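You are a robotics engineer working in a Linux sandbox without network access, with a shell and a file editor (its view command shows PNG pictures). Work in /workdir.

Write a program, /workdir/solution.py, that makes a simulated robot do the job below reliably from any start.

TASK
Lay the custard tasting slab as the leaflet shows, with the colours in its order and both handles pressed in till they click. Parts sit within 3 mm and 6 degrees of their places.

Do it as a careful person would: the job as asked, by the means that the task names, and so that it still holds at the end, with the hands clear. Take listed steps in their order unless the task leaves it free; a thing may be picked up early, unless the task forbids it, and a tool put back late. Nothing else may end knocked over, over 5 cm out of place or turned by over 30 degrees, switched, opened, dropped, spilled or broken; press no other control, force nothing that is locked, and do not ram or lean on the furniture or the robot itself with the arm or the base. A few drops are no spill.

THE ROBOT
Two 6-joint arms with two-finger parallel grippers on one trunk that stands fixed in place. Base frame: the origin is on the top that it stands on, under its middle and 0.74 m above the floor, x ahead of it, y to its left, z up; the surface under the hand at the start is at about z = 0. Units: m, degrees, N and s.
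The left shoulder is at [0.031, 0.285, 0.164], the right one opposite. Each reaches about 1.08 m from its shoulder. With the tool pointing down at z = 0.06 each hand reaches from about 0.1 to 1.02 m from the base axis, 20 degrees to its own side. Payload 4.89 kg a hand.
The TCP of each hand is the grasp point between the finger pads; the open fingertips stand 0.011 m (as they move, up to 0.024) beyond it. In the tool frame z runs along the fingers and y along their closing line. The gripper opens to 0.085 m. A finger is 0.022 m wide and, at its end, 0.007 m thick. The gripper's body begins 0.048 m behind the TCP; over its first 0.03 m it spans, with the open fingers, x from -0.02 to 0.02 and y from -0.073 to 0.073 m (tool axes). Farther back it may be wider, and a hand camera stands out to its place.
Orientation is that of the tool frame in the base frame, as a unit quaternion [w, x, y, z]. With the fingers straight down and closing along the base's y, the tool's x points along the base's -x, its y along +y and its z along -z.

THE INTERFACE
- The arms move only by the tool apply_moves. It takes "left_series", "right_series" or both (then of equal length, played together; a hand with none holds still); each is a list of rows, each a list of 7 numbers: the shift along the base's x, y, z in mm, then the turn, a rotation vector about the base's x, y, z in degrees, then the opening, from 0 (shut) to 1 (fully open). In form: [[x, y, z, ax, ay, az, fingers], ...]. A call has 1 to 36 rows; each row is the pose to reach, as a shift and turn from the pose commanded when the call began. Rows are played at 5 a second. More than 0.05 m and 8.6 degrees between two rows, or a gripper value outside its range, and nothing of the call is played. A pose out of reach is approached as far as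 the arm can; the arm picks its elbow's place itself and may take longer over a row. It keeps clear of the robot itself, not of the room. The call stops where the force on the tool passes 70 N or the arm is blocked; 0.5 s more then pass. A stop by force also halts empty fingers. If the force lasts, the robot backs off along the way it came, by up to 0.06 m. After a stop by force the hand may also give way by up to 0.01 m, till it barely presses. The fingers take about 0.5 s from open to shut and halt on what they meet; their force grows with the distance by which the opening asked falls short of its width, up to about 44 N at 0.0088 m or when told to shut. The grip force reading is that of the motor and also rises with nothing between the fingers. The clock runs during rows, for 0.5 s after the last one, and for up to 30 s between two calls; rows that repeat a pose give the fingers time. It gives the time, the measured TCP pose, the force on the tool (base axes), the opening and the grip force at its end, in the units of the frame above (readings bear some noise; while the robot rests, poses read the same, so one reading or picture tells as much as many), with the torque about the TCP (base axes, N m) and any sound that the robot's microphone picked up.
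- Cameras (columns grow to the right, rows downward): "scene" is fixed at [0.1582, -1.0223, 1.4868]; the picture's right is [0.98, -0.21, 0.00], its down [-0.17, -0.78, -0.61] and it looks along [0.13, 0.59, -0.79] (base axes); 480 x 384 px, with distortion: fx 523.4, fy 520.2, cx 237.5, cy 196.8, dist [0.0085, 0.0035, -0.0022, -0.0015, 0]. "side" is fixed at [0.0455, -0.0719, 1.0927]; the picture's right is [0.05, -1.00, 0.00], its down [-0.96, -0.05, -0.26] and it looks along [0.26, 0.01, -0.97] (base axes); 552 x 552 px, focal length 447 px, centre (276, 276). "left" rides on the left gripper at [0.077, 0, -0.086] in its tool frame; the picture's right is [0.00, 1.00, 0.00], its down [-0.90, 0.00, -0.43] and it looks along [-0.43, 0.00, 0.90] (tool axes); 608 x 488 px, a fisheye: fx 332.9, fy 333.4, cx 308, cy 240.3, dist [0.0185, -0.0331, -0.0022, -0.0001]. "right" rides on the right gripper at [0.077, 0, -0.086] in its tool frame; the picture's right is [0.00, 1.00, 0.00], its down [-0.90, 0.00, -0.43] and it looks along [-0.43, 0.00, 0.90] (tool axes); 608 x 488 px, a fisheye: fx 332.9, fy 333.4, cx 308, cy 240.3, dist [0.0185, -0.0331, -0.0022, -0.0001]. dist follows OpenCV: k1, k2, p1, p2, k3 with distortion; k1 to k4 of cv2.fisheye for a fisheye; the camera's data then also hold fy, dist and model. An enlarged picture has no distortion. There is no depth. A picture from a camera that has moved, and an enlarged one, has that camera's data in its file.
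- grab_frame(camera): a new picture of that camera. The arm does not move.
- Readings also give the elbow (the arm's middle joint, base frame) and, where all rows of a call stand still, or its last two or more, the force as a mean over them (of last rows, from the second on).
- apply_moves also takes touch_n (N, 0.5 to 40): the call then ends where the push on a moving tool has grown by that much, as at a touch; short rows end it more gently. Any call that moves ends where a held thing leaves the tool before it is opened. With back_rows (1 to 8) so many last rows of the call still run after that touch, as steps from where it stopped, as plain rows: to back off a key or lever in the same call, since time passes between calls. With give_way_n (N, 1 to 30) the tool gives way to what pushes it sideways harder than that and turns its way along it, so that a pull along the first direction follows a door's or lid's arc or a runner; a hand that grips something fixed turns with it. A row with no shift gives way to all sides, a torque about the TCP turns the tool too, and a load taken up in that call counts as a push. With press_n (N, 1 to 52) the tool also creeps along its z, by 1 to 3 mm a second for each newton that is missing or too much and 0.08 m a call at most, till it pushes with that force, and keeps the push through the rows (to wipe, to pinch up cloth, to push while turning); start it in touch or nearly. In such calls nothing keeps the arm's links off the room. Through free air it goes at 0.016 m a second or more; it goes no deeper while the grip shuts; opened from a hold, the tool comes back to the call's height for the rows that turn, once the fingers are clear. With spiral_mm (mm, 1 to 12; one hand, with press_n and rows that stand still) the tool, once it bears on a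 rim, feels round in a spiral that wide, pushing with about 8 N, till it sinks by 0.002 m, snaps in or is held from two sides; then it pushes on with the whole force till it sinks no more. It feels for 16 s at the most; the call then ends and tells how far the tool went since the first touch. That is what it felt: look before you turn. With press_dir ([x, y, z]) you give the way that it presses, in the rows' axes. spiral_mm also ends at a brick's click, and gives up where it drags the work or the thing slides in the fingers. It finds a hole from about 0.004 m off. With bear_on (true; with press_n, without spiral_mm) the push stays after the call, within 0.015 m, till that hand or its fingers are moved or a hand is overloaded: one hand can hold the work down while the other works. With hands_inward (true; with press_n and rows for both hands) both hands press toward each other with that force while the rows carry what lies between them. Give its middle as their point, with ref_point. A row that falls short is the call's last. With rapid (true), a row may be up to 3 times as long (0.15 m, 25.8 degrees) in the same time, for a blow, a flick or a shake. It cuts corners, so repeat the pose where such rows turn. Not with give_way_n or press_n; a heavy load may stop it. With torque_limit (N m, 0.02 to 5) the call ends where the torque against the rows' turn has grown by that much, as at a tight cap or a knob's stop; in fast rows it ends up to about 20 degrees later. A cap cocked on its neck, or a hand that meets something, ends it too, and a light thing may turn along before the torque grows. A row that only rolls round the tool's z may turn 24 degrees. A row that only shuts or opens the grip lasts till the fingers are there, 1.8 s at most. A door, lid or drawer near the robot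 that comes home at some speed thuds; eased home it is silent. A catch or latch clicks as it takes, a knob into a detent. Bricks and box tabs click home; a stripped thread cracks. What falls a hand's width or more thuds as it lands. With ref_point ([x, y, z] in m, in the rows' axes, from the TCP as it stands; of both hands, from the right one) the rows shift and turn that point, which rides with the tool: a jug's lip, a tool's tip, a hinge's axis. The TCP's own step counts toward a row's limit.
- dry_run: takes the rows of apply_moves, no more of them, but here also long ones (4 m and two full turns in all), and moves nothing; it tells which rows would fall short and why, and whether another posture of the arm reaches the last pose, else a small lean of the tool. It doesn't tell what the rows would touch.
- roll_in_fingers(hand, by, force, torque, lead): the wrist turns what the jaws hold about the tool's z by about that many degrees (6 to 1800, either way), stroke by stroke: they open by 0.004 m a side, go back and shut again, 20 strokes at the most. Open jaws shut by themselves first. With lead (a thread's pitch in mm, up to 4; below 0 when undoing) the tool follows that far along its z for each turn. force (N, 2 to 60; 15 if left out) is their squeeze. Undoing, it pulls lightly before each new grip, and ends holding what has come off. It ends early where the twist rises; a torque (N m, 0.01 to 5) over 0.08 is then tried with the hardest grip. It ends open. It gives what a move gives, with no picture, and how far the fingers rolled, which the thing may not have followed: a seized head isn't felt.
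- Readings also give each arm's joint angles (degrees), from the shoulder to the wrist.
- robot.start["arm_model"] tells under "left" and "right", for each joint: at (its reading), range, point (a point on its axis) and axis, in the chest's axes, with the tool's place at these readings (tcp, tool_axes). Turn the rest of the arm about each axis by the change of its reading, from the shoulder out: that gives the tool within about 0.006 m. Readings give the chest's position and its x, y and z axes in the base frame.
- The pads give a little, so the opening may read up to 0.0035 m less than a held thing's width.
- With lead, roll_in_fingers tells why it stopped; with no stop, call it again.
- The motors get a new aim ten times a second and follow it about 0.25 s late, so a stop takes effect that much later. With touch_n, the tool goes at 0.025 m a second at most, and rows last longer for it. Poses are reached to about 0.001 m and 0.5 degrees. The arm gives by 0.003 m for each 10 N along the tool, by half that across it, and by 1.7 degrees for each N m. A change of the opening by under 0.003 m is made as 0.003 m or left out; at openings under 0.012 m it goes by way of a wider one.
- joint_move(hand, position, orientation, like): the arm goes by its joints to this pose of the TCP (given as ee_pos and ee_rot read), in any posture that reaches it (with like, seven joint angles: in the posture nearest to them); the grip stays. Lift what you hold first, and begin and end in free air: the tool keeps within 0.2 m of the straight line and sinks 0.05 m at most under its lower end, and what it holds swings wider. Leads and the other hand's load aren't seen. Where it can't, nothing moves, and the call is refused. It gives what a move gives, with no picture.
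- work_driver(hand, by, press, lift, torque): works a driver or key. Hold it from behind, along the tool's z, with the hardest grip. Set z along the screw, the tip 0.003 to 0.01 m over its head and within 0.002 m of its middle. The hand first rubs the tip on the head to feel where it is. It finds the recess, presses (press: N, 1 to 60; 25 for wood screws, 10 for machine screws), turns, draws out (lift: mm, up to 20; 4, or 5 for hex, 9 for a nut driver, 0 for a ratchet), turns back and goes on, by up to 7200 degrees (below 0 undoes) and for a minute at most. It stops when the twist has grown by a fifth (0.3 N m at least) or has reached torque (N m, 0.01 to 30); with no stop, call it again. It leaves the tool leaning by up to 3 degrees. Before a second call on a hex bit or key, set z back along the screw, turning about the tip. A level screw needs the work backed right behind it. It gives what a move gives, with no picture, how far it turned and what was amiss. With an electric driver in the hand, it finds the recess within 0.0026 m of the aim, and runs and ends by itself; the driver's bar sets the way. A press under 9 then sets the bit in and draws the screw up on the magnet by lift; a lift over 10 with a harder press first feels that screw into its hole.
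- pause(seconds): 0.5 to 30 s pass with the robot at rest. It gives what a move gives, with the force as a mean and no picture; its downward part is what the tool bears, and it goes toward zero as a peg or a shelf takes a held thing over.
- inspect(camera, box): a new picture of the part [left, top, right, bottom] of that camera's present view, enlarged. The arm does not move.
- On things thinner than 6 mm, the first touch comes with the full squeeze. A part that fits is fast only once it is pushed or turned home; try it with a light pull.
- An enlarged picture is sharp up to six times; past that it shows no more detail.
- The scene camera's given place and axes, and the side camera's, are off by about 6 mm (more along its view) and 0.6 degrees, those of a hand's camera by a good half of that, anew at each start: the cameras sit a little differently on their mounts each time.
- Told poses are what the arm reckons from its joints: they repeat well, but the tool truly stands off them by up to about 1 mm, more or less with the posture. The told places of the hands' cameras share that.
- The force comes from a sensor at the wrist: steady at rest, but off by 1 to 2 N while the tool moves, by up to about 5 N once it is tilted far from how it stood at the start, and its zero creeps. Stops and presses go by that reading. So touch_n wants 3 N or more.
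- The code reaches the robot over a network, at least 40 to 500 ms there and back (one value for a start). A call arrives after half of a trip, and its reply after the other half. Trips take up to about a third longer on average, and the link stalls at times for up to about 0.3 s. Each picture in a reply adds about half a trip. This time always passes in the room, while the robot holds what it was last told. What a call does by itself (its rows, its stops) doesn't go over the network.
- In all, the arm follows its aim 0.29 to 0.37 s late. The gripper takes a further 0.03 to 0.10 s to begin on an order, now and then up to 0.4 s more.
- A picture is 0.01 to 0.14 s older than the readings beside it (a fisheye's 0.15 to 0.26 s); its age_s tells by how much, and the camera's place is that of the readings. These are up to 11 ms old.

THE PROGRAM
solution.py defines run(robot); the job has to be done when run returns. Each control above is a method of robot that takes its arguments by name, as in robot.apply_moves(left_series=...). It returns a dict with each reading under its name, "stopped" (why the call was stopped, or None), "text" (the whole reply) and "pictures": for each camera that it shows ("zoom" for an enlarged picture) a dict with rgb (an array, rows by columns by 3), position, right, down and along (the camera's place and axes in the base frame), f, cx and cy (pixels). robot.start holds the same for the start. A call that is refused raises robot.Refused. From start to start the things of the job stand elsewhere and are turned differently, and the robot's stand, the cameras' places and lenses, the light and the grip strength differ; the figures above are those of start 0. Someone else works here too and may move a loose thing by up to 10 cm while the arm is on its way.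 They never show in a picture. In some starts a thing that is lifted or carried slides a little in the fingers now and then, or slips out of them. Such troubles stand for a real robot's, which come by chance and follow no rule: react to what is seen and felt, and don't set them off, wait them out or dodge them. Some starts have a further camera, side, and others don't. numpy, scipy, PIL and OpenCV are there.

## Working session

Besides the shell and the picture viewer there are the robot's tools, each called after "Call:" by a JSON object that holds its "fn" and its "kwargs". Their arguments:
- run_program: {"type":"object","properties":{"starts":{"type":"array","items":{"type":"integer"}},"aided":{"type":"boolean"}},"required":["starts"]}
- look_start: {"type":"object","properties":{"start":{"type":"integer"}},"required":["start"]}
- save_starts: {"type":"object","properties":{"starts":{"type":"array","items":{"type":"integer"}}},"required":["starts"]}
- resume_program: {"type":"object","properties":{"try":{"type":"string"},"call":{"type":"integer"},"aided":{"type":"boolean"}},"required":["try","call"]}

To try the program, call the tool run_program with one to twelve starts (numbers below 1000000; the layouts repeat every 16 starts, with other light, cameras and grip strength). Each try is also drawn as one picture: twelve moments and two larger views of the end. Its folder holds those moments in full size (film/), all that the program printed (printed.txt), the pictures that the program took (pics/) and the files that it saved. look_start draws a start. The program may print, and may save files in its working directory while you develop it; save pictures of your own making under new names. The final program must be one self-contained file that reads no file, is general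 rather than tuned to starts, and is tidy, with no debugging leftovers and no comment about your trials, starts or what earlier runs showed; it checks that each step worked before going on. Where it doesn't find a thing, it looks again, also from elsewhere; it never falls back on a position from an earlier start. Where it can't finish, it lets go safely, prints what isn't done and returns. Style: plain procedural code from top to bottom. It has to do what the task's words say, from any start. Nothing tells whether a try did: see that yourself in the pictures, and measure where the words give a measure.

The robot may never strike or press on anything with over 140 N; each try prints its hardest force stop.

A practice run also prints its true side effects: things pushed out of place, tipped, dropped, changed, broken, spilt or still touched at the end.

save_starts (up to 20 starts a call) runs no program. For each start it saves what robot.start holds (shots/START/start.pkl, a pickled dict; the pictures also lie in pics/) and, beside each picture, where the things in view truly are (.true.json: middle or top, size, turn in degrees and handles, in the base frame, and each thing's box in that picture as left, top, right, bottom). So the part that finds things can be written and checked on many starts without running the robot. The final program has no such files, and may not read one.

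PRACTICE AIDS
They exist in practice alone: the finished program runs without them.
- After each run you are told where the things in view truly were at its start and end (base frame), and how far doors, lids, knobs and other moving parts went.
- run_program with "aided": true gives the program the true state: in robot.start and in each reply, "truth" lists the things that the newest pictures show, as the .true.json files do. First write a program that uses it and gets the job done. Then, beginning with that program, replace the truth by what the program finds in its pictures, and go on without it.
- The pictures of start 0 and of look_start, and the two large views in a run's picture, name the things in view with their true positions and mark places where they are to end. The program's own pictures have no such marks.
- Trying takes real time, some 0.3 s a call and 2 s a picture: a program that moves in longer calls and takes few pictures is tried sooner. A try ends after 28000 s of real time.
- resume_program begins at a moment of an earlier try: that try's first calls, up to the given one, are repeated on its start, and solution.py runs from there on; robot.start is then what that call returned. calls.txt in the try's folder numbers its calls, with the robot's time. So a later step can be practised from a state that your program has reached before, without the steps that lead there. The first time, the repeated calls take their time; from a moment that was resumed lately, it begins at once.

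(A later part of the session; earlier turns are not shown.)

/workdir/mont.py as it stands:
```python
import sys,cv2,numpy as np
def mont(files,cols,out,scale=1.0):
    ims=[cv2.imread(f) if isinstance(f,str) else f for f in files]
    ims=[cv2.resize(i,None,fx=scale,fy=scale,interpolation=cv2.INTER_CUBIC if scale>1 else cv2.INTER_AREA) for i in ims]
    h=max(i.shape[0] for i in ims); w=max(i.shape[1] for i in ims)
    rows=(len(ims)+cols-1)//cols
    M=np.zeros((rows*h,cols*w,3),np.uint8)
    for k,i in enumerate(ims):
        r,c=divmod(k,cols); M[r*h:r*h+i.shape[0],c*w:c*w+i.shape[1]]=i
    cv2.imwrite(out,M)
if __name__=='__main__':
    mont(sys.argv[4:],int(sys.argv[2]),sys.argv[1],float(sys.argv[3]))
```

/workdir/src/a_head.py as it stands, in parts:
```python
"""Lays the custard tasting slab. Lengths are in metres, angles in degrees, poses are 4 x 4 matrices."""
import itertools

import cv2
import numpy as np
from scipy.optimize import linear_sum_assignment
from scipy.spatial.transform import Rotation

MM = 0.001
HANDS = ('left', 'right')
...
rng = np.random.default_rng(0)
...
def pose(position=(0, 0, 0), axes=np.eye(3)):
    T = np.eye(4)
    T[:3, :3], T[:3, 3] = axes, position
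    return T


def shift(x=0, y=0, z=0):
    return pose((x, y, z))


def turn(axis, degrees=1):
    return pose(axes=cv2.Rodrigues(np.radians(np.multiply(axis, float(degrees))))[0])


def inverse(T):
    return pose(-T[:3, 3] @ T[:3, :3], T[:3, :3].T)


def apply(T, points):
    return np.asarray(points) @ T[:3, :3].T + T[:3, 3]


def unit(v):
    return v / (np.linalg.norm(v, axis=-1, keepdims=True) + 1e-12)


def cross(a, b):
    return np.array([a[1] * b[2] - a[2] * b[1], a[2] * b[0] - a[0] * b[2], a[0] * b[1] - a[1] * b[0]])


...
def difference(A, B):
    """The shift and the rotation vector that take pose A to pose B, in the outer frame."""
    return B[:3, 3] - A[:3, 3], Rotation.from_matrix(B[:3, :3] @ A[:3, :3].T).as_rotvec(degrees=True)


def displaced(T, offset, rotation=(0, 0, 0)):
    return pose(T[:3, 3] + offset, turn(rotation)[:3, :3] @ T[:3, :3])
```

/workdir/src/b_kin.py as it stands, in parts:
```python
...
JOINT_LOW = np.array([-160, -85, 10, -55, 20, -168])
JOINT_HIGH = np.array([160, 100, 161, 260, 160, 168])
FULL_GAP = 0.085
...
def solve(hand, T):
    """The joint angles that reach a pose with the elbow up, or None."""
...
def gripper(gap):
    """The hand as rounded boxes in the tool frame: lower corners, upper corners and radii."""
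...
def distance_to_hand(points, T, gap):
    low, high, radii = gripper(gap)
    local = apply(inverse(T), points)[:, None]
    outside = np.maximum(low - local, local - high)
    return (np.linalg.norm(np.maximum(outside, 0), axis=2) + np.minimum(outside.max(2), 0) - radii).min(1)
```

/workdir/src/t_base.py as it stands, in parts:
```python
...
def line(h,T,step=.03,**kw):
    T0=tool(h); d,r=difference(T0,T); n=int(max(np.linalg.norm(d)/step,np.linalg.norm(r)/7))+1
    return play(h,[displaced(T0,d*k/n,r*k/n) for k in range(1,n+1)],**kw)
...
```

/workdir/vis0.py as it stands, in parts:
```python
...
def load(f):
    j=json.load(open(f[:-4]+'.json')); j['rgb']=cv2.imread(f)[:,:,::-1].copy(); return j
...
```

```bash
cd /workdir
sed -i 's/JOINT_HIGH = np.array(\[160, 100, 161,/JOINT_HIGH = np.array([160, 100, 157,/' src/b_kin.py
python - <<'EOF'
s=open('src/a_head.py').read()
s=s.replace("import itertools\n","import itertools\nfrom types import SimpleNamespace as Record\n").replace("from scipy.spatial.transform","from scipy.spatial import ConvexHull, cKDTree\nfrom scipy.spatial.transform")
open('src/a_head.py','w').write(s)
EOF
cat > src/c_models.py <<'EOF'

# ---------------------------------------------------------------- the shapes of the things, drawn in millimetres
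# A part's frame has the axes that the slab has once the part is in place: x to the right, y to the back, z up.

def lathe(*profile, at=(0, 0), sides=32):
    a = np.arange(sides) * 2 * np.pi / sides
    return np.vstack([np.c_[at[0] + r * np.cos(a), at[1] + r * np.sin(a), np.full(sides, z)] for r, z in profile])


def block(xs, ys, zs):
    return np.array(list(itertools.product(xs, ys, zs)), float)


def span(middle, size):
    return middle - size / 2, middle + size / 2


def shape(name, solids, marks=()):
    """A union of convex solids, each with its colour, and marks: outlines that show but hide nothing."""
    pieces = [(vertices * MM, colour) for vertices, colour in [*solids, *marks]]
    planes, skin = [], []
    for vertices, _ in pieces[:len(solids)]:
        hull = ConvexHull(vertices)
        planes.append(hull.equations[np.unique(hull.equations.round(5), axis=0, return_index=True)[1]])
        faces = vertices[hull.simplices]
        areas = np.linalg.norm(np.cross(faces[:, 1] - faces[:, 0], faces[:, 2] - faces[:, 0]), axis=1)
        chosen = rng.choice(len(faces), int(min(hull.area / MM ** 2, 30000)), p=areas / areas.sum())
        points = np.vstack([vertices, np.einsum('nk,nkd->nd', rng.dirichlet([0.5] * 3, len(chosen)), faces[chosen])])
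        skin.append(points[np.unique(np.round(points / (3 * MM)), axis=0, return_index=True)[1]])
    corners = np.vstack([vertices for vertices, _ in pieces])
    middle = (corners.min(0) + corners.max(0)) / 2
    return Record(name=name, pieces=pieces, planes=np.vstack(planes), firsts=np.cumsum([0] + [len(p) for p in planes[:-1]]),
                  skins=skin, skin=np.vstack(skin), corners=corners, middle=middle,
                  radius=np.linalg.norm(corners - middle, axis=1).max())


def handle_shape():
    circle = lathe((4.7, 0), sides=12)
    rings = [np.c_[circle[:, 0], 29 + (11 + circle[:, 1]) * np.sin(a), -11 + (11 + circle[:, 1]) * np.cos(a)]
             for a in np.linspace(0, np.pi / 2, 5)]
    half = [np.vstack(pair) for pair in zip(rings, rings[1:])]
    half += [lathe(*profile, at=(0, 40), sides=12) for profile in
             (((4.7, -11), (4.7, -31)), ((6.6, -31), (6.6, -34)), ((2.8, -34), (2.8, -44), (1.5, -47)))]
    flip = np.array([1, -1, 1])
    return shape('handle', [(v, 'gold') for v in [np.vstack([rings[0], rings[0] * flip]), *half, *(v * flip for v in half)]])


def spoon_shape():
    bowl = lathe((1, -2), (0.85, 0.5), (0.55, 2.2), (0.1, 3), sides=20)[:, [0, 2, 1]] * (10.5, 1, 15) + (0, 0, 41)
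    return shape('spoon', [(lathe((3.4, -54.5), (4.4, -53.5), (4.4, 6), (3.4, 7), sides=16), 'brown'),
                           (lathe((1.6, 7), (1.6, 28), sides=8), 'steel'), (bowl, 'steel')])


SLAB_TOP, BOARD_TOP = 22, 9
POT_XS, POT_Y, SLOT_Y, BACK_Y = (-105, -35, 35, 105), -4, -64, 58
SPOON_XS, HANDLE_XS = (-115, -58, 58, 115), (-162, 162)
FLAVOURS = ('yellow', 'brown', 'pink', 'green')

SLAB = shape('slab', [(block(span(0, 356), span(0, 170), (-SLAB_TOP, 0)), 'marble')], [
    *((lathe((28, 0), at=(x, POT_Y)), 'dark') for x in POT_XS),
    *((block(span(x, 48.5), span(SLOT_Y, 7), [0]), 'dark') for x in POT_XS),
    *((lathe((6.5, 0), at=(x, BACK_Y)), 'dark') for x in SPOON_XS), (lathe((18.25, 0), at=(0, BACK_Y)), 'dark'),
    *((lathe((5, 0), at=(x, y)), 'dark') for x in HANDLE_XS for y in (-40, 40))])
HANDLE, SPOON = handle_shape(), spoon_shape()
POTS = {c: shape(c + ' pot', [(lathe((25.5, 0), (27.8, 36)), c)], [(lathe((24.5, 36.1)), 'custard')]) for c in FLAVOURS}
TAGS = {c: shape(c + ' tag', [(block(span(0, 44), span(0, 3), (0, 36)), c)]) for c in FLAVOURS}
LID = shape('lid', [(lathe((8, 19), (8, 28.5), (6.3, 30)), 'gold'), (lathe((4.5, 12), (4.5, 19), sides=16), 'gold'),
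                    (lathe((23, 0), (28, 6), (28, 8), (15, 12)), 'glass')])
SHAKER = shape('shaker', [(lathe((16.5, 0), (16.5, 46)), 'blue'), (lathe((16.5, 46), (16.5, 54), (13, 58), (8, 59)), 'steel')])

EOF
cat > src/d_vision.py <<'EOF'

# ---------------------------------------------------------------- fitting shapes to pictures

def make_view(hand, picture, hands):
    """An enlarged picture with its camera; hands holds each hand's pose and opening as it was taken."""
    told = pose(picture['position'], np.array([picture['right'], picture['down'], picture['along']]).T)
    light = cv2.GaussianBlur((picture['rgb'].astype(np.float32) / 255) ** 2.2, (0, 0), 0.7)
    return Record(hand=hand, told=told, pose=told @ state.mount[hand], f=picture['f'], light=light, hands=hands, maps={},
                  centre=np.array([picture['cx'], picture['cy']]) - 0.5)


def project(view, points):
    local = (points - view.pose[:3, 3]) @ view.pose[:3, :3]
    return local[..., :2] / np.maximum(local[..., 2:], 0.01) * view.f + view.centre


def sample(image, pixels):
    """The image at rows of pixels; not a number outside it."""
    return cv2.remap(image, np.float32(pixels), None, cv2.INTER_LINEAR, borderValue=(np.nan,) * 4)


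def crossings(points, eye, planes, firsts):
    """Where the lines from the points (0) to the eye (1) enter and leave each convex solid."""
    depth = points @ planes[:, :3].T + planes[:, 3]
    rate = depth - (planes[:, :3] @ eye + planes[:, 3]) + 1e-12
    at = depth / rate
    return (np.maximum.reduceat(np.where(rate > 0, at, -9), firsts, axis=1),
            np.minimum.reduceat(np.where(rate < 0, at, 9), firsts, axis=1))


def hidden(view, points, thing):
    """Which points the hands and the other things hide."""
    eye, result = view.pose[:3, 3], np.zeros(len(points), bool)
    for T, gap in view.hands:
        low, high, _ = gripper(gap)
        a, b = apply(inverse(T), points)[:, None], apply(inverse(T), eye)
        near, far = (low - MM / 2 - a) / (b - a), (high + MM / 2 - a) / (b - a)
        enter, leave = np.minimum(near, far).max(2), np.maximum(near, far).min(2)
        result |= ((leave > np.maximum(enter, 0)) & (enter < 0.8)).any(1)
    rays = unit(points - eye)
    for other in state.things:
        if other is not thing and other.pose is not None:
            near = np.linalg.norm(np.cross(apply(other.pose, other.shape.middle) - eye, rays), axis=1) < other.shape.radius
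            if near.any():
                back = inverse(other.pose)
                enter, leave = crossings(apply(back, points[near]), apply(back, eye), other.shape.planes, other.shape.firsts)
                result[near] |= (leave > np.maximum(enter, 0.008)).any(1)
    return result


def outline(view, thing, T):
    """Points along the thing's visible outlines, with their outward normals in the picture and their colours."""
    form, eye = thing.shape, view.pose[:3, 3]
    scale = np.linalg.norm(apply(T, form.middle) - eye) / view.f
    spacing = max(4, (form.radius / 30) / scale)
    points, normals, owners = [], [], []
    for index, (vertices, _) in enumerate(form.pieces):
        world = apply(T, vertices)
        pixels = project(view, world)
        loop = cv2.convexHull(np.float32(pixels), returnPoints=False)[:, 0]
        loop = np.append(loop, loop[0])
        sides = np.diff(pixels[loop], axis=0)
        run = np.append(0, np.cumsum(np.hypot(*sides.T) + 1e-9))
        at = np.arange(min(spacing, run[-1]) / 2, run[-1], spacing)[:400]
        side = np.searchsorted(run, at) - 1
        share = ((at - run[side]) / (run[side + 1] - run[side]))[:, None]
        points.append(world[loop[side]] * (1 - share) + world[loop[side + 1]] * share)
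        normals.append(unit(sides[side, ::-1] * (1, -1)))
        owners.append(np.full(len(at), index))
    points, normals, owners = np.vstack(points), np.vstack(normals), np.concatenate(owners)
    colours = np.array([colour for _, colour in form.pieces])
    solids = colours[:len(form.firsts)]
    beside = points + 0.3 * MM * normals @ view.pose[:3, :2].T
    enter, leave = crossings(apply(inverse(T), beside), apply(inverse(T), eye), form.planes, form.firsts)
    covered = (leave > enter) & ((colours[owners, None] == solids) | ((leave > 0.008) & (solids != 'glass')))
    shown = ~covered.any(1)
    shown[shown] = ~hidden(view, points[shown], thing)
    return points[shown], normals[shown], colours[owners[shown]]


def match_edges(view, thing, T, reach):
    """For each outline point: the point, the way across its edge, how far that way the picture has an edge, and its contrast."""
    points, normals, colours = outline(view, thing, T)
    if len(points) == 0:
        return np.zeros((0, 8))
    pixels = project(view, points)
    scale = np.median((points - view.pose[:3, 3]) @ view.pose[:3, 2]) / view.f
    width = max(1.0, 0.25 * MM / scale)
    limit = max(reach / scale, 2.5 * width)
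    steps = np.arange(-int(2 * limit / width) - 6, int(2 * limit / width) + 7) * width / 2
    lines = pixels[:, None] + steps[:, None] * normals[:, None]
    along = normals[:, None, ::-1] * (1, -1) * 1.5 * width
    light = sum(sample(view.light, lines + k * along) for k in (-1, 0, 1)) / 3
    inside = np.isfinite(light).all((1, 2))
    light = np.nan_to_num(light)
    level = cv2.blur(light, (13, 1)) + 0.01
    change = (light[:, 8:-4] - light[:, 4:-8]) / level[:, 6:-6]
    shade = change.mean(2)
    contrast = np.sqrt(shade ** 2 + 3 * ((change - shade[..., None]) ** 2).sum(2))
    rise = np.linalg.norm(light[:, 8:-4] - light[:, 4:-8], axis=2)
    score = contrast / (contrast + 0.3)
    score[colours == 'dark'] *= shade[colours == 'dark'] > 0
    for colour in set(colours) & set(state.tints):
        belongs = np.nan_to_num(sample(colour_map(view, colour), lines[colours == colour]))
        belongs = cv2.blur(belongs, (5, 1))
        score[colours == colour] *= 0.4 + np.clip(belongs[:, 2:-10] - belongs[:, 10:-2], -0.2, 0.6)
    steps = steps[6:-6]
    peak = np.zeros_like(score, bool)
    peak[:, 1:-1] = (rise[:, 1:-1] >= rise[:, :-2]) & (rise[:, 1:-1] > rise[:, 2:])
    best = np.argmax(score * peak * np.exp(-0.7 * (steps / limit) ** 2), axis=1).clip(1, len(steps) - 2)
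    row = np.arange(len(best))
    before, top, after = (rise[row, best + k] for k in (-1, 0, 1))
    offset = steps[best] + width / 4 * np.clip((before - after) / (before - 2 * top + after - 1e-9), -1, 1)
    across = np.c_[normals, -(normals * (pixels - view.centre)).sum(1) / view.f] @ view.pose[:3, :3].T
    depth = (points - view.pose[:3, 3]) @ view.pose[:3, 2]
    return np.c_[points, across, offset * depth / view.f, (contrast * peak * (score > 0))[row, best]][inside]


def robust_step(rows, offsets, contrast, reach, stiffness, pull):
    """The change of the unknowns that best explains the edges' offsets, against a spring toward pull."""
    step, trust = np.zeros(rows.shape[1]), np.clip(contrast / 0.15, 0, 1) ** 2
    for spread in reach * np.array([0.8, 0.5, 0.35, 0.25]):
        weights = trust / (1 + ((offsets - rows @ step) / max(spread, 0.4 * MM)) ** 2) ** 2 / (0.8 * MM) ** 2
        step = np.linalg.solve((rows.T * weights) @ rows + stiffness, (rows.T * weights) @ offsets + stiffness @ pull)
    return step


def springs(millimetres, degrees, axes=np.eye(3)):
    """The stiffness of a belief in a pose that is unsure by so much along and about the axes."""
    both = np.kron(np.eye(2), axes)
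    return both @ np.diag(np.r_[np.ones(3) * millimetres * MM, np.ones(3) * np.radians(degrees)] ** -2.0) @ both.T


def fit(thing, views, guess, stiffness, reaches=(3, 2, 1.3, 1), pivot=None):
    """The pose near the guess at which the thing's outlines lie on the pictures' edges, and the share of them that do."""
    T, pivot = guess, shift(*(thing.shape.middle if pivot is None else pivot))
    for reach in np.array(reaches) * MM:
        edges = np.vstack([match_edges(view, thing, T, reach) for view in views])
        if len(edges) < 12:
            return guess, 0.0
        rows = np.c_[edges[:, 3:6], np.cross(edges[:, :3] - (T @ pivot)[:3, 3], edges[:, 3:6])]
        offset, rotation = difference(T @ pivot, guess @ pivot)
        step = robust_step(rows, edges[:, 6], edges[:, 7], reach, stiffness, np.r_[offset, np.radians(rotation)])
        T = displaced(T @ pivot, step[:3], np.degrees(step[3:])) @ inverse(pivot)
    return T, float(np.mean((np.abs(edges[:, 6] - rows @ step) < 0.6 * MM) * np.clip(edges[:, 7] / 0.15, 0, 1)))


def calibrate(hand, views, slab):
    """Fits the camera's place on the hand and the slab's pose together."""
    stiffness = np.zeros((12, 12))
    stiffness[:6, :6], stiffness[6:, 6:] = springs((50, 50, 0.5), (0.1, 0.1, 20)), springs(5, 0.6)
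    for reach in np.array([8, 5, 3, 2, 1.3, 1]) * MM:
        rows, found = [], []
        for view in views:
            edges = match_edges(view, slab, slab.pose, reach)
            points, across, axes = edges[:, :3], edges[:, 3:6], view.pose[:3, :3]
            rows.append(np.c_[across, np.cross(points - slab.pose[:3, 3], across),
                              -across @ axes, -np.cross(points - view.pose[:3, 3], across) @ axes])
            found.append(edges)
        edges = np.vstack(found)
        offset, rotation = difference(state.mount[hand], np.eye(4))
        pull = np.r_[0, 0, SLAB_TOP * MM - slab.pose[2, 3], cross(slab.pose[:3, 2], Z), offset, np.radians(rotation)]
        step = robust_step(np.vstack(rows), edges[:, 6], edges[:, 7], reach, stiffness, pull)
        slab.pose = displaced(slab.pose, step[:3], np.degrees(step[3:6]))
        state.mount[hand] = state.mount[hand] @ displaced(np.eye(4), step[6:9], np.degrees(step[9:]))
        for view in views:
            view.pose = view.told @ state.mount[hand]
    return float(np.mean(np.abs(edges[:, 6]) < 0.6 * MM))

EOF
cat > dev.py <<'EOF'
import pickle,json,glob,sys,time,re
for _f in ('a_head','b_kin','c_models','d_vision','e_search'):
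    try: _s=open(f'/workdir/src/{_f}.py').read()
    except FileNotFoundError: continue
    exec(compile(_s,_f,'exec'))
from mont import mont
np.set_printoptions(suppress=True,linewidth=160)
state=Record(mount={h:np.eye(4) for h in HANDS},things=[],tints={},white={})
STARTS=[33,18,19,20,21,22,23,25,26,27,30,31]
def truth(s):
    out=[]
    for f in sorted(glob.glob(f'/workdir/shots/{s%16}/pics/*.true.json')):
        for t in json.load(open(f))['things']:
            if not any(t['name']==o['name'] and t['centre']==o['centre'] for o in out): out.append(t)
    return out
def loadviews(s):
    V=[]
    for p in pickle.load(open(f'/workdir/runs/011_start{s}/data.pkl','rb'))['views']:
        p['rgb']=cv2.imdecode(p['rgb'],1); v=make_view(p['hand'],p,[(p['tools'][h],p['gaps'][h]) for h in HANDS]); v.tag=p['tag']; v.rgb=p['rgb']; V.append(v)
    return V
def draw(view,things,box=None,scale=1,poses=None):
    im=view.rgb[:,:,::-1]; o=np.zeros(2)
    if box is not None:
        c=project(view,np.array(box[0])); r=box[1]*view.f/((np.array(box[0])-view.pose[:3,3])@view.pose[:3,2]); scale=box[2]/2/r; o=c-r
    n=box[2] if box is not None else int(608*scale)
    im=cv2.warpAffine(im,np.array([[scale,0,-o[0]*scale],[0,scale,-o[1]*scale]]),(n,n),flags=cv2.INTER_CUBIC)
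    for t in things:
        if t.pose is None: continue
        P=outline(view,t,t.pose)[0]
        for u in (project(view,P)-o)*scale:
            if 0<=u[0]<n-1 and 0<=u[1]<n-1: im[int(u[1]+.5),int(u[0]+.5)]=(255,0,255) if 'pink' not in t.shape.name else (255,255,0)
            if 0<=u[0]<n-2 and 0<=u[1]<n-1 and scale>1.5: im[int(u[1]+.5),int(u[0]+.5)+1]=(255,0,255) if 'pink' not in t.shape.name else (255,255,0)
    return im
def ortho(v,T,w,h,res):
    a,b=np.meshgrid((np.arange(w)-(w-1)/2)*res,(np.arange(h)-(h-1)/2)*res)
    m=project(v,apply(T,np.dstack([a,-b,0*a]))).astype(np.float32)
    return cv2.remap(v.rgb,m,None,cv2.INTER_CUBIC)[:,:,::-1].copy()
EOF
cat > t1.py <<'EOF'
from dev import *
import dev
cal={}
for s in STARTS:
    state.mount={h:np.eye(4) for h in HANDS}; V=loadviews(s); t=[t for t in truth(s) if 'slab' in t['name']][0]
    for h in HANDS:
        slab=Record(shape=SLAB,pose=shift(*t['centre'][:2],.022)@turn(Z,t['yaw'])@shift(.002,-.002)); t0=time.time()
        q=calibrate(h,[v for v in V if v.hand==h and v.tag=='slab'],slab); o,r=difference(np.eye(4),state.mount[h]); o2,r2=difference(np.eye(4),slab.pose)
        print(s,h,(o*1e3).round(1),r.round(2),(o2*1e3).round(1),r2.round(2),t['centre'][:2],t['yaw'],round(q,2),round(time.time()-t0,2))
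        cal[s,h]=state.mount[h],slab.pose
pickle.dump(cal,open('cal.pkl','wb'))
EOF
python t1.py
```

```text
33 left [-1.2  4.2 -1.9] [-0.06 -0.52 -0.25] [361.4  62.5  23. ] [  0.05   0.07 -88.69] [0.361, 0.062] -89.0 1.0 0.1
33 right [-1.   0.   2.1] [0.1  0.35 0.21] [361.1  62.6  22.2] [  0.02   0.07 -88.83] [0.361, 0.062] -89.0 0.99 0.1
18 left [-1.8  2.1  0.1] [-0.24  0.03 -0.3 ] [369.9  55.   22.6] [ -0.    -0.11 -89.1 ] [0.37, 0.055] -90.0 0.98 0.1
18 right [ 0.7  2.9 -2.5] [-0.41  0.09 -0.41] [369.6  55.1  22. ] [  0.03  -0.03 -89.08] [0.37, 0.055] -90.0 0.97 0.11
19 left [-0.1 -3.5 -2.5] [ 0.01 -0.29  0.31] [403.2  58.7  22.4] [ -0.02  -0.03 -89.93] [0.403, 0.058] -90.0 0.96 0.1
19 right [-0.3 -0.1 -2. ] [-0.    0.16 -0.04] [402.5  59.1  22.2] [ -0.04   0.04 -89.68] [0.403, 0.058] -90.0 0.95 0.1
20 left [ 1.8  2.7 -4.5] [0.03 0.23 0.08] [325.4  74.6  23.1] [ -0.01  -0.06 -94.73] [0.325, 0.076] -95.0 0.95 0.1
20 right [ 2.5 -2.3  5.1] [-0.08  0.08 -0.33] [325.6  74.1  22. ] [ -0.08  -0.07 -94.96] [0.325, 0.076] -95.0 0.99 0.1
21 left [ 3.1 -0.6  4.3] [ 0.19 -0.27 -0.07] [386.9  58.6  22.7] [  0.06   0.09 -89.06] [0.387, 0.058] -89.0 0.96 0.1
21 right [ 0.7 -2.3  1.5] [-0.05 -0.51  0.16] [386.7  58.1  21.6] [ -0.04   0.07 -89.05] [0.387, 0.058] -89.0 0.96 0.1
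22 left [ 0.1 -2.  -3. ] [-0.07 -0.17 -0.  ] [403.3  12.3  22.4] [ -0.02   0.03 -86.31] [0.403, 0.012] -86.0 0.96 0.1
22 right [-0.3  0.1  3.2] [ 0.28  0.08 -0.12] [402.7  12.4  21.9] [ -0.09   0.04 -86.34] [0.403, 0.012] -86.0 0.95 0.1
23 left [-0.9 -1.7 -1. ] [ 0.12 -0.23 -0.27] [390.8  69.5  22.7] [  0.02   0.09 -92.57] [0.391, 0.068] -93.0 0.96 0.1
23 right [-3.5  0.5 -2.6] [-0.39  0.05  0.08] [390.2  69.3  22.2] [  0.06   0.1  -92.5 ] [0.391, 0.068] -93.0 0.96 0.1
25 left [ 0.9 -0.5 -0.3] [-0.19 -0.24  0.54] [388.2  63.   22.7] [  0.05   0.22 -96.85] [0.388, 0.062] -96.0 0.93 0.1
25 right [-0.8  1.3 -0.8] [ 0.42 -0.06  0.45] [388.1  62.7  21.8] [ -0.01   0.05 -96.73] [0.388, 0.062] -96.0 0.96 0.1
26 left [-3.7  0.2 -1.5] [-0.    0.23 -0.16] [362.1 -27.3  22.9] [ -0.06  -0.07 -94.21] [0.363, -0.027] -94.0 0.96 0.1
26 right [ 0.7 -1.6  2.6] [-0.02  0.23 -0.41] [362.7 -27.7  23.2] [ -0.01  -0.09 -94.07] [0.363, -0.027] -94.0 0.95 0.1
27 left [-1.3  1.6  1.7] [0.08 0.08 0.11] [420.6  12.1  23. ] [ -0.07  -0.04 -90.16] [0.42, 0.012] -90.0 0.96 0.09
27 right [ 1.8 -3.  -3.4] [-0.06 -0.16 -0.05] [419.9  12.9  21.7] [ -0.07   0.12 -90.34] [0.42, 0.012] -90.0 0.96 0.1
30 left [0.1 0.5 4.4] [ 0.07  0.24 -0.03] [391.2  60.3  23. ] [-0.02  0.03 95.8 ] [0.392, 0.06] 96.0 0.95 0.1
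30 right [-1.   0.4 -1.2] [ 0.02 -0.24  0.08] [391.7  59.5  21.6] [-0.02  0.08 95.98] [0.392, 0.06] 96.0 0.96 0.1
31 left [-3.7  5.1  1.5] [-0.2   0.31 -0.19] [332.9  73.5  23. ] [ -0.04  -0.09 -91.26] [0.334, 0.073] -92.0 0.98 0.1
31 right [-0.2 -0.2  3.2] [-0.27 -0.06 -0.17] [333.   73.5  22.2] [  0.06  -0.05 -91.61] [0.334, 0.073] -92.0 0.99 0.1
```

```bash
cd /workdir && cat > t2.py <<'EOF'
from dev import *
cal=pickle.load(open('cal.pkl','rb'))
def grid(im,step):
    h,w=im.shape[:2]; o=im.copy()
    for k in range(-40,41):
        for a,b in (((w//2+k*step,0),(w//2+k*step,h)),((0,h//2+k*step),(w,h//2+k*step))): cv2.line(o,a,b,(0,0,255) if k==0 else (255,255,0),1)
    return cv2.addWeighted(im,.7,o,.3,0)
s=31; state.mount={h:cal[s,h][0] for h in HANDS}; V=loadviews(s); o=[]
for idx,c,z in (((5,6,7),(.35,-.27),.009),((5,6,7),(.35,-.27),.021),((13,14,15),(.38,.40),.0097)):
    im=np.mean([ortho(V[i],shift(*c,z)@turn(Z,-90),520,680,.0005) for i in idx],0).astype(np.uint8); o.append(grid(im,40))
mont(o,3,'v/a.png',1)
EOF
python t2.py
```

```text
(no output)
```

View /workdir/v/a.png

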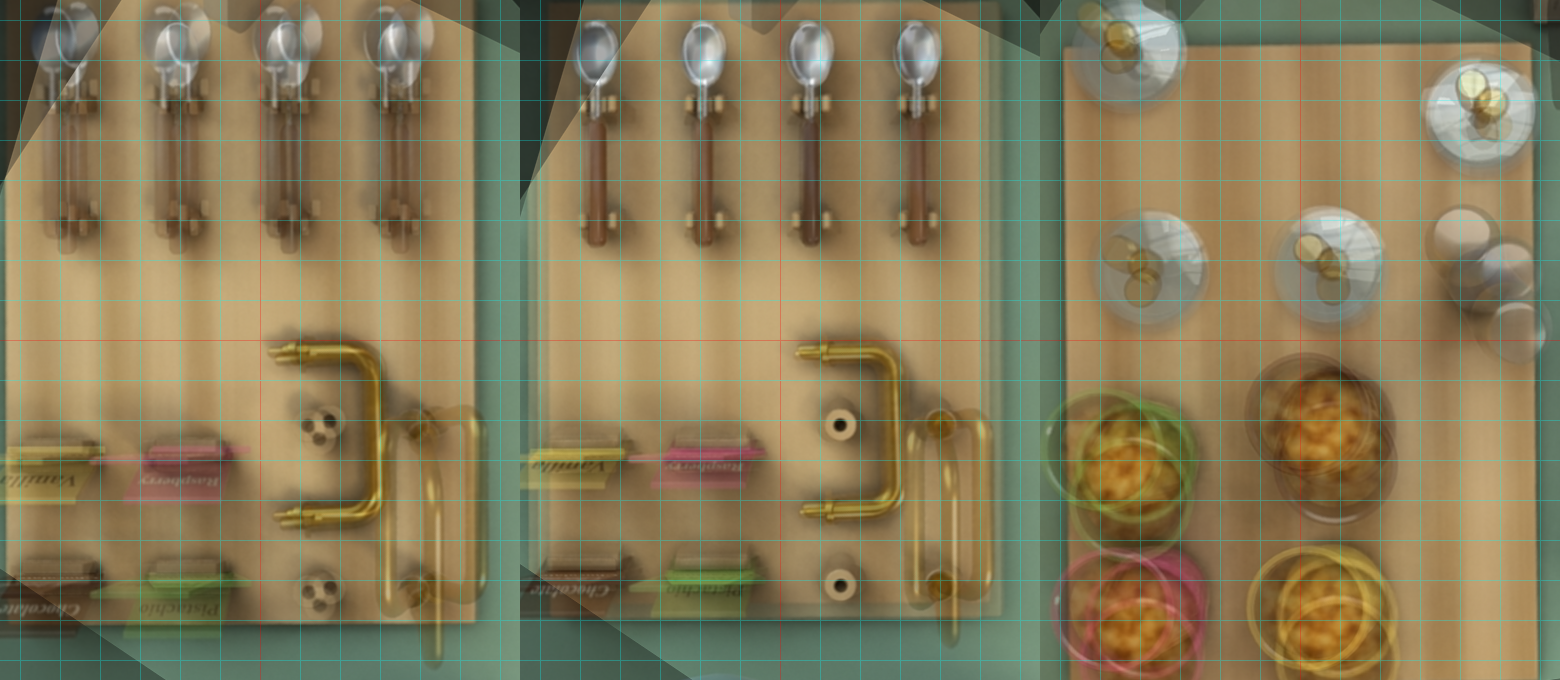

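```bash
cd /workdir && cat > t2.py <<'EOF'
from dev import *
from scipy.optimize import least_squares
cal=pickle.load(open('cal.pkl','rb'))
for s in (33,19,31):
    state.mount={h:cal[s,h][0] for h in HANDS}; V=loadviews(s)
    for idx,c,z in (((4,5,6,7),(.365,-.26),.009),((12+0,13,14,15),(.37,.40),.0097)):
        out=[]
        for i in idx:
            if V[i].tag=='leaflet': continue
            im=ortho(V[i],shift(*c,z)@turn(Z,-90),600,800,.0005).astype(float); g=(im[...,2]-im[...,1])/(im[...,1]+10)
            e=[]
            for p,n in ((np.median(g[150:650],0),600),(np.median(g[:,120:480],1),800)):
                d=np.convolve(p,[1,1,1,0,-1,-1,-1],'same')[8:-8]; e+=[(d.argmax()+8-(n-1)/2)*.5,(d.argmin()+8-(n-1)/2)*.5]
            out.append([c[1]*1e3-e[0],c[1]*1e3-e[1],c[0]*1e3-e[2],c[0]*1e3-e[3]])
        print(s,np.median(out,0).round(1))
s=19; state.mount={h:cal[s,h][0] for h in HANDS}; V=loadviews(s)
print([v.tag for v in V])
mont([V[i].rgb[:,:,::-1] for i in (12,10)],2,'v/a.png',1.25)
EOF
python t2.py
```

```text
33 [-141.2 -376.8  528.2  207.8]
33 [518.2 283.2 528.2 207.8]
19 [-141.2 -377.2  527.8  207.2]
19 [518.2 283.2 528.8 208.2]
31 [-142.5 -378.   527.2  207.5]
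31 [517.8 282.2 528.2 207.8]
['slab', 'slab', 'slab', 'slab', 'wide', 'board', 'board', 'board', 'slab', 'slab', 'slab', 'slab', 'leaflet', 'wide', 'board', 'board', 'board']
```

View /workdir/v/a.png

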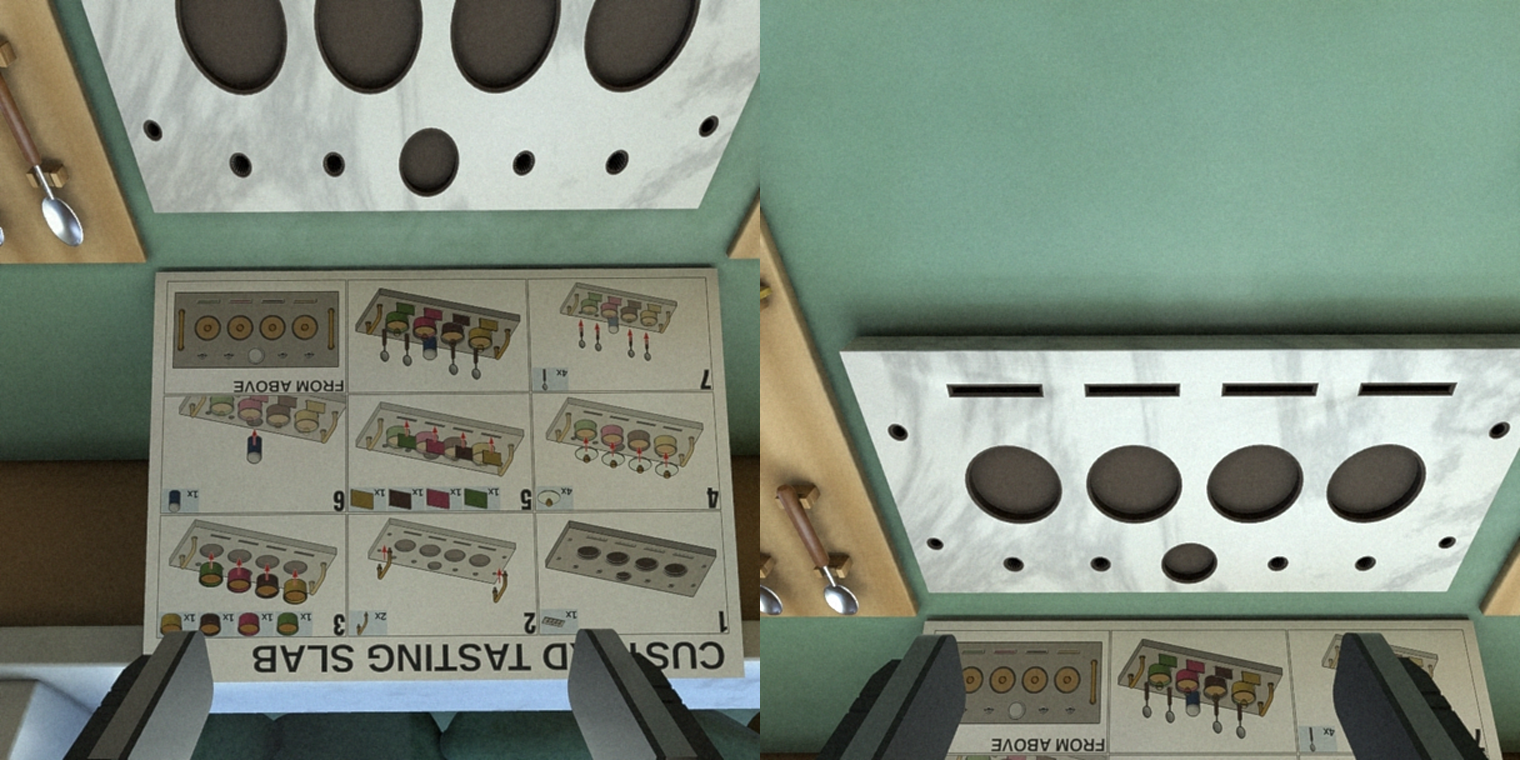

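```bash
cd /workdir && cat > t2.py <<'EOF'
from dev import *
from scipy.optimize import least_squares
cal=pickle.load(open('cal.pkl','rb'))
s=19; state.mount={h:cal[s,h][0] for h in HANDS}; V=loadviews(s)
def model(x): 
    T=shift(*x[:3])@turn(Z,x[3])@turn(X,x[4]); w,h=x[5:7]
    return T,apply(T,np.array([[w/2,0,0],[-w/2,0,0],[-w/2,h,0]]))
obs=[(12,0,(155.5,272)),(12,1,(717.5,268)),(12,2,(745,677.5)),(10,0,(925-760,620.5)),(10,1,(1475-760,619))]
def res(x): P=model(x)[1]; return np.concatenate([project(V[i],P[k])-(np.array(u)+.5)/1.25+.5 for i,k,u in obs]+[[x[3]+90]])
r=least_squares(res,[.53,.06,.005,-90,60,.4,.3]); print(r.x.round(4),r.fun.round(1))
T=model(r.x)[0]@shift(0,r.x[6]/2)
im=ortho(V[12],T,1100,800,.0004); im=(255*(im/im.max())**.8).astype(np.uint8)
for k in range(-10,11):
    cv2.line(im,(550+k*50,0),(550+k*50,12),(0,0,255),1); cv2.line(im,(0,400+k*50),(12,400+k*50),(0,0,255),1)
cv2.imwrite('v/a.png',im)
EOF
python t2.py
```

```text
[  0.5371   0.0711   0.0055 -89.9813  59.7559   0.4223   0.3011] [ 0.1  0.2  0.9 -0.1 -0.  -0.  -0.1 -0.3 -0.9  0.3  0. ]
```

View /workdir/v/a.png

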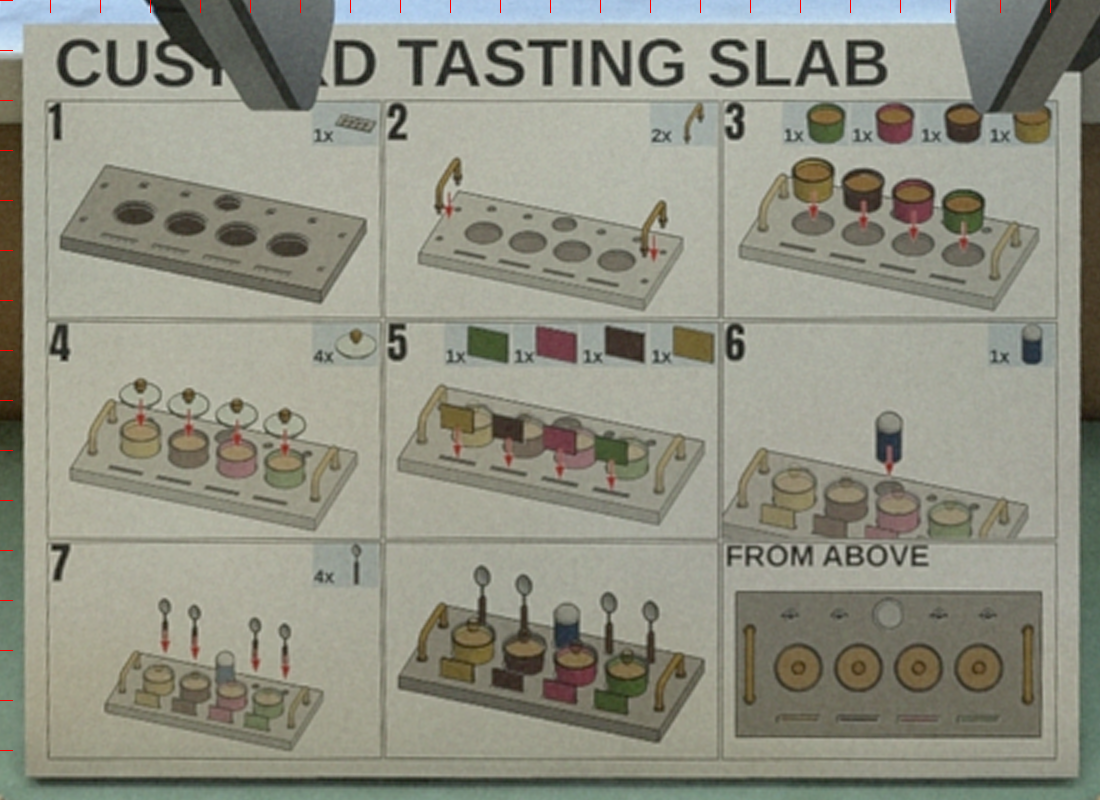

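```bash
cd /workdir && cat >> src/c_models.py <<'EOF'
PLANK = (block(span(0, 235), span(0, 320), (0, BOARD_TOP)), 'wood')
HOLDERS = list(itertools.product((40, 90), (-140, -60)))
BOARDS = {'left': shape('board', [PLANK]), 'right': shape('board', [
    PLANK, *((lathe((8.3, BOARD_TOP), (8.3, 21), at=at, sides=12), 'wood') for at in HOLDERS),
    *((block(span(x, 36), span(y + side, 5), (BOARD_TOP, 17)), 'wood')
      for x in (-89.5, -24.5) for y in (-135, -75) for side in (-4.5, 4.5)),
    *((block(span(x + side, 5), span(y, 8), (BOARD_TOP, 26)), 'wood')
      for x in (-79.5, -26.5, 26.5, 79.5) for y in (42.5, 101) for side in (-7, 7))],
    [(lathe((3.2, 21.1), at=at, sides=12), 'dark') for at in HOLDERS])}
SHEET = shift(z=5.5) @ turn(X, 60)
LEAFLET = shape('leaflet', [(apply(SHEET, block(span(0, 422), (0, 301), (-2, 0))), 'paper')])

EOF
cat > t3.py <<'EOF'
from dev import *
cal=pickle.load(open('cal.pkl','rb'))
def guess(t,slab,st):
    C=slab@inverse(shift(*st['centre'][:2],.022)@turn(Z,st['yaw'])); n=t['name']; T=C@shift(*t['centre'])@turn(Z,t['yaw'])
    if 'pot' in n: return POTS[n.split()[0]],T@shift(z=-.018)
    if 'tag' in n: return TAGS[n.split()[0]],T@shift(z=-.018)
    if 'lid' in n and t['tilt']<3: return LID,T@shift(z=-.015)
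    if 'spoon' in n: return SPOON,T@turn(X,-90)
    return None,None
if __name__=='__main__':
  D={}
  for s in STARTS:
    state.mount={h:cal[s,h][0] for h in HANDS}; V=loadviews(s); TR=truth(s); st=[t for t in TR if 'slab' in t['name']][0]; state.things=[]
    for t in TR:
        h='left' if t['centre'][1]>0 else 'right'; f,T=guess(t,cal[s,h][1],st)
        if f is not None: state.things.append(Record(shape=f,pose=T,hand=h,T0=T))
    for t in state.things:
        t.pose,q=fit(t,[v for v in V if v.hand==t.hand and v.tag in('board','wide')],t.pose,springs(3,3)); t.q=q
    for h in HANDS:
        d=D[s,h]={}; W=[v for v in V if v.hand==h]
        def add(c,P,tags=('board','wide')):
            for v in W:
                if v.tag in tags:
                    L=sample(v.light,project(v,P)[None])[0]; d.setdefault(c,[]).append(L[np.isfinite(L).all(1)&~hidden(v,P+[0,0,.0005],cur)])
        cur=None; S=cal[s,h][1]
        add('marble',apply(S,np.c_[rng.uniform(-.15,.15,200),rng.choice([-.075,-.045,.035,.078],200),np.zeros(200)]),('slab',))
        add('dark',apply(S,np.c_[rng.choice(POT_XS,100)*MM+rng.uniform(-.012,.012,100),rng.uniform(-.015,.01,100),np.zeros(100)]),('slab',))
        add('table',np.c_[rng.uniform(.12,.23,200),rng.uniform(-.08,.15,200),np.zeros(200)],('slab',))
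        add('table2',np.c_[rng.uniform(.3,.55,200),rng.uniform(*((.56,.62) if h=='left' else (-.52,-.49)),200),np.zeros(200)])
        own=[t for t in state.things if t.hand==h]; c=np.mean([t.pose[:3,3] for t in own],0)
        add('wood',np.c_[c[0]+rng.uniform(-.02,.1,200),c[1]+rng.uniform(-.07,.05,200),np.full(200,.009)])
        if h=='left': add('paper',apply(shift(.56,.03,.04)@turn(Z,-90)@turn(X,60),np.c_[rng.uniform(-.12,.12,300),rng.uniform(0,.15,300),np.zeros(300)]),('leaflet',))
        for t in own:
            cur=t; n=t.shape.name; a=rng.uniform(0,6.3,60); r=np.sqrt(rng.uniform(0,1,60)); u=rng.uniform(-1,1,60); disc=lambda r,z:apply(t.pose,np.c_[r*np.cos(a),r*np.sin(a),z+0*a]*MM)
            if 'pot' in n: add('custard',disc(19*r,29)); add(n.split()[0]+'_rim',disc(26.2,36))
            if 'tag' in n: add(n.split()[0]+'_tag',apply(t.pose,np.c_[19*u,0*u,12+22*r*r]*MM))
            if 'lid' in n: add('gold_knob',disc(6*r,25)); add('glass',disc(21+3*r,8))
            if 'spoon' in n: add('brown_spoon',disc(2.5*r,-24+27*u)); add('steel',apply(t.pose,np.c_[8*r*np.cos(a),0*a,41+12*r*np.sin(a)]*MM))
        for c in d: d[c]=np.vstack(d[c])
    print(s,[(t.shape.name[:2]+t.shape.name[-3:],round(t.q,2),round(np.linalg.norm(difference(t.pose@shift(*t.shape.middle),t.T0@shift(*t.shape.middle))[0])*1e3,1)) for t in state.things]) if s in (33,27) else 0
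  pickle.dump(D,open('col.pkl','wb'))
  def feat(L): L=np.log(L+.003); return np.c_[L[:,0]-L[:,1],L[:,2]-L[:,1],L[:,1]]
  for k,d in D.items(): print(k,np.median(d['marble'],0).round(2),(np.median(feat(d['table']),0)-np.median(feat(d['marble']),0)).round(2),(np.median(feat(d['wood']),0)-np.median(feat(d['marble']),0)).round(2))
  for c in sorted(set(sum([list(d) for d in D.values()],[]))):
    o=[]
    for ref in ('marble','table','wood'):
        M=np.array([np.median(feat(d[c]),0)-np.median(feat(d[ref]),0) for d in D.values() if c in d and len(d[c])]); o+=[M.mean(0).round(2),M.std(0).round(2)] if ref=='marble' else [M.std(0).round(2)]
    print('%-12s'%c,*o,'within',np.mean([1.48*np.median(abs(feat(d[c])-np.median(feat(d[c]),0)),0) for d in D.values() if c in d and len(d[c])],0).round(2))
EOF
python t3.py
```

```text
33 [('yepot', 0.77, np.float64(2.0)), ('yetag', 0.87, np.float64(1.1)), ('brpot', 0.52, np.float64(1.1)), ('brtag', 0.82, np.float64(2.0)), ('pipot', 0.73, np.float64(2.2)), ('pitag', 0.88, np.float64(1.5)), ('grpot', 0.64, np.float64(2.4)), ('grtag', 0.83, np.float64(1.6)), ('lilid', 0.91, np.float64(1.9)), ('lilid', 0.79, np.float64(2.2)), ('lilid', 0.89, np.float64(1.8)), ('spoon', 0.69, np.float64(1.8)), ('spoon', 0.71, np.float64(1.9)), ('spoon', 0.71, np.float64(1.8))]
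27 [('yepot', 0.77, np.float64(1.6)), ('yetag', 0.45, np.float64(1.2)), ('brpot', 0.49, np.float64(1.7)), ('brtag', 0.53, np.float64(2.7)), ('pipot', 0.7, np.float64(1.8)), ('pitag', 0.48, np.float64(1.6)), ('grpot', 0.73, np.float64(1.6)), ('grtag', 0.56, np.float64(1.4)), ('lilid', 0.87, np.float64(2.1)), ('lilid', 0.7, np.float64(1.6)), ('lilid', 0.76, np.float64(1.9)), ('spoon', 0.58, np.float64(1.5)), ('spoon', 0.63, np.float64(1.8)), ('spoon', 0.62, np.float64(1.9))]
(33, 'left') [0.33 0.39 0.48] [-0.4  -0.35 -0.19] [ 0.37 -0.58 -0.84]
(33, 'right') [0.44 0.5  0.62] [-0.53 -0.2  -0.38] [ 0.48 -0.75 -0.63]
(18, 'left') [0.21 0.25 0.31] [-0.39 -0.35 -0.4 ] [ 0.38 -0.56 -0.83]
(18, 'right') [0.2  0.23 0.28] [-0.43 -0.34 -0.36] [ 0.48 -0.7  -0.18]
(19, 'left') [0.64 0.71 0.65] [-0.51 -0.23 -0.73] [ 0.37 -0.62 -0.84]
(19, 'right') [0.58 0.63 0.6 ] [-0.54 -0.2  -0.72] [ 0.36 -0.58 -0.61]
(20, 'left') [0.59 0.61 0.57] [-0.5  -0.24 -0.65] [ 0.39 -0.68 -0.61]
(20, 'right') [0.55 0.6  0.55] [-0.53 -0.22 -0.75] [ 0.4  -0.64 -0.93]
(21, 'left') [0.58 0.6  0.58] [-0.51 -0.23 -0.69] [ 0.37 -0.6  -0.7 ]
(21, 'right') [0.69 0.75 0.73] [-0.53 -0.21 -0.72] [ 0.38 -0.61 -0.96]
(22, 'left') [0.6  0.66 0.61] [-0.49 -0.23 -0.55] [ 0.37 -0.62 -0.84]
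(22, 'right') [0.58 0.81 0.86] [-0.53 -0.2  -0.76] [ 0.37 -0.62 -0.72]
(23, 'left') [0.35 0.36 0.36] [-0.48 -0.28 -0.22] [ 0.4  -0.64 -0.65]
(23, 'right') [0.35 0.39 0.4 ] [-0.5  -0.25 -0.33] [ 0.42 -0.59 -0.97]
(25, 'left') [0.25 0.24 0.21] [-0.48 -0.38 -0.06] [ 0.41 -0.6  -1.05]
(25, 'right') [0.24 0.24 0.23] [-0.48 -0.39 -0.09] [ 0.44 -0.64 -0.9 ]
(26, 'left') [0.43 0.4  0.37] [-0.44 -0.31 -0.03] [ 0.37 -0.54 -1.32]
(26, 'right') [0.34 0.36 0.35] [-0.46 -0.31 -0.14] [ 0.39 -0.67 -0.36]
(27, 'left') [0.26 0.27 0.27] [-0.48 -0.33 -0.11] [ 0.44 -0.62 -0.87]
(27, 'right') [0.26 0.28 0.29] [-0.47 -0.34 -0.09] [ 0.43 -0.63 -0.99]
(30, 'left') [0.23 0.29 0.32] [-0.45 -0.36 -0.15] [ 0.41 -0.59 -1.02]
(30, 'right') [0.37 0.42 0.42] [-0.53 -0.23 -0.35] [ 0.5  -0.75 -0.72]
(31, 'left') [0.45 0.44 0.39] [-0.46 -0.29 -0.52] [ 0.4  -0.67 -0.58]
(31, 'right') [0.49 0.52 0.48] [-0.52 -0.25 -0.7 ] [ 0.41 -0.67 -0.44]
brown_rim    [ 0.73 -0.71 -2.21] [0.07 0.13 0.22] [0.09 0.13 0.28] [0.08 0.14 0.24] within [0.18 0.27 0.42]
brown_spoon  [ 0.73 -0.57 -1.96] [0.06 0.1  0.17] [0.06 0.1  0.33] [0.03 0.06 0.14] within [0.14 0.31 0.41]
brown_tag    [ 0.6  -0.57 -1.67] [0.04 0.1  0.37] [0.04 0.09 0.28] [0.06 0.12 0.34] within [0.18 0.2  0.56]
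custard      [ 0.81 -1.85 -1.06] [0.03 0.11 0.2 ] [0.05 0.15 0.24] [0.03 0.09 0.24] within [0.19 0.33 0.46]
dark         [ 0.27 -0.2  -2.4 ] [0.02 0.02 0.1 ] [0.03 0.06 0.33] [0.04 0.06 0.25] within [0.04 0.05 0.15]
glass        [-0.01 -0.09 -0.43] [0.03 0.06 0.3 ] [0.03 0.07 0.25] [0.03 0.07 0.44] within [0.09 0.14 0.53]
gold_knob    [ 0.46 -1.73 -0.88] [0.1  0.19 0.2 ] [0.11 0.21 0.33] [0.1  0.16 0.32] within [0.25 0.56 0.81]
green_rim    [-0.18 -1.33 -0.8 ] [0.35 0.09 0.46] [0.34 0.11 0.48] [0.35 0.09 0.54] within [0.22 0.25 0.35]
green_tag    [-0.28 -1.39 -0.85] [0.11 0.1  0.41] [0.1  0.11 0.33] [0.1  0.13 0.38] within [0.21 0.18 0.33]
marble       [0. 0. 0.] [0. 0. 0.] [0.04 0.06 0.26] [0.04 0.05 0.24] within [0.03 0.04 0.22]
paper        [ 0.13 -0.26 -0.68] [0.06 0.1  0.27] [0.05 0.07 0.35] [0.06 0.11 0.28] within [0.04 0.06 0.35]
pink_rim     [ 1.39  0.19 -1.61] [0.26 0.43 0.31] [0.28 0.41 0.27] [0.27 0.42 0.37] within [0.3  0.37 0.39]
pink_tag     [ 1.17  0.12 -1.49] [0.26 0.37 0.37] [0.28 0.32 0.44] [0.27 0.38 0.19] within [0.32 0.32 0.43]
steel        [-0.03  0.11 -0.21] [0.06 0.07 0.28] [0.08 0.11 0.34] [0.09 0.1  0.33] within [0.13 0.14 0.77]
table        [-0.48 -0.28 -0.4 ] [0.04 0.06 0.26] [0. 0. 0.] [0.06 0.09 0.4 ] within [0.03 0.04 0.13]
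table2       [-0.03 -0.41 -1.37] [0.5  0.16 0.51] [0.52 0.18 0.57] [0.48 0.13 0.52] within [0.07 0.08 0.27]
wood         [ 0.4  -0.63 -0.77] [0.04 0.05 0.24] [0.06 0.09 0.4 ] [0. 0. 0.] within [0.06 0.1  0.32]
yellow_rim   [ 0.35 -1.46 -0.28] [0.06 0.07 0.44] [0.06 0.09 0.41] [0.05 0.07 0.56] within [0.08 0.25 0.39]
yellow_tag   [ 0.33 -1.36 -0.34] [0.04 0.11 0.25] [0.03 0.13 0.28] [0.04 0.12 0.28] within [0.06 0.22 0.52]
```

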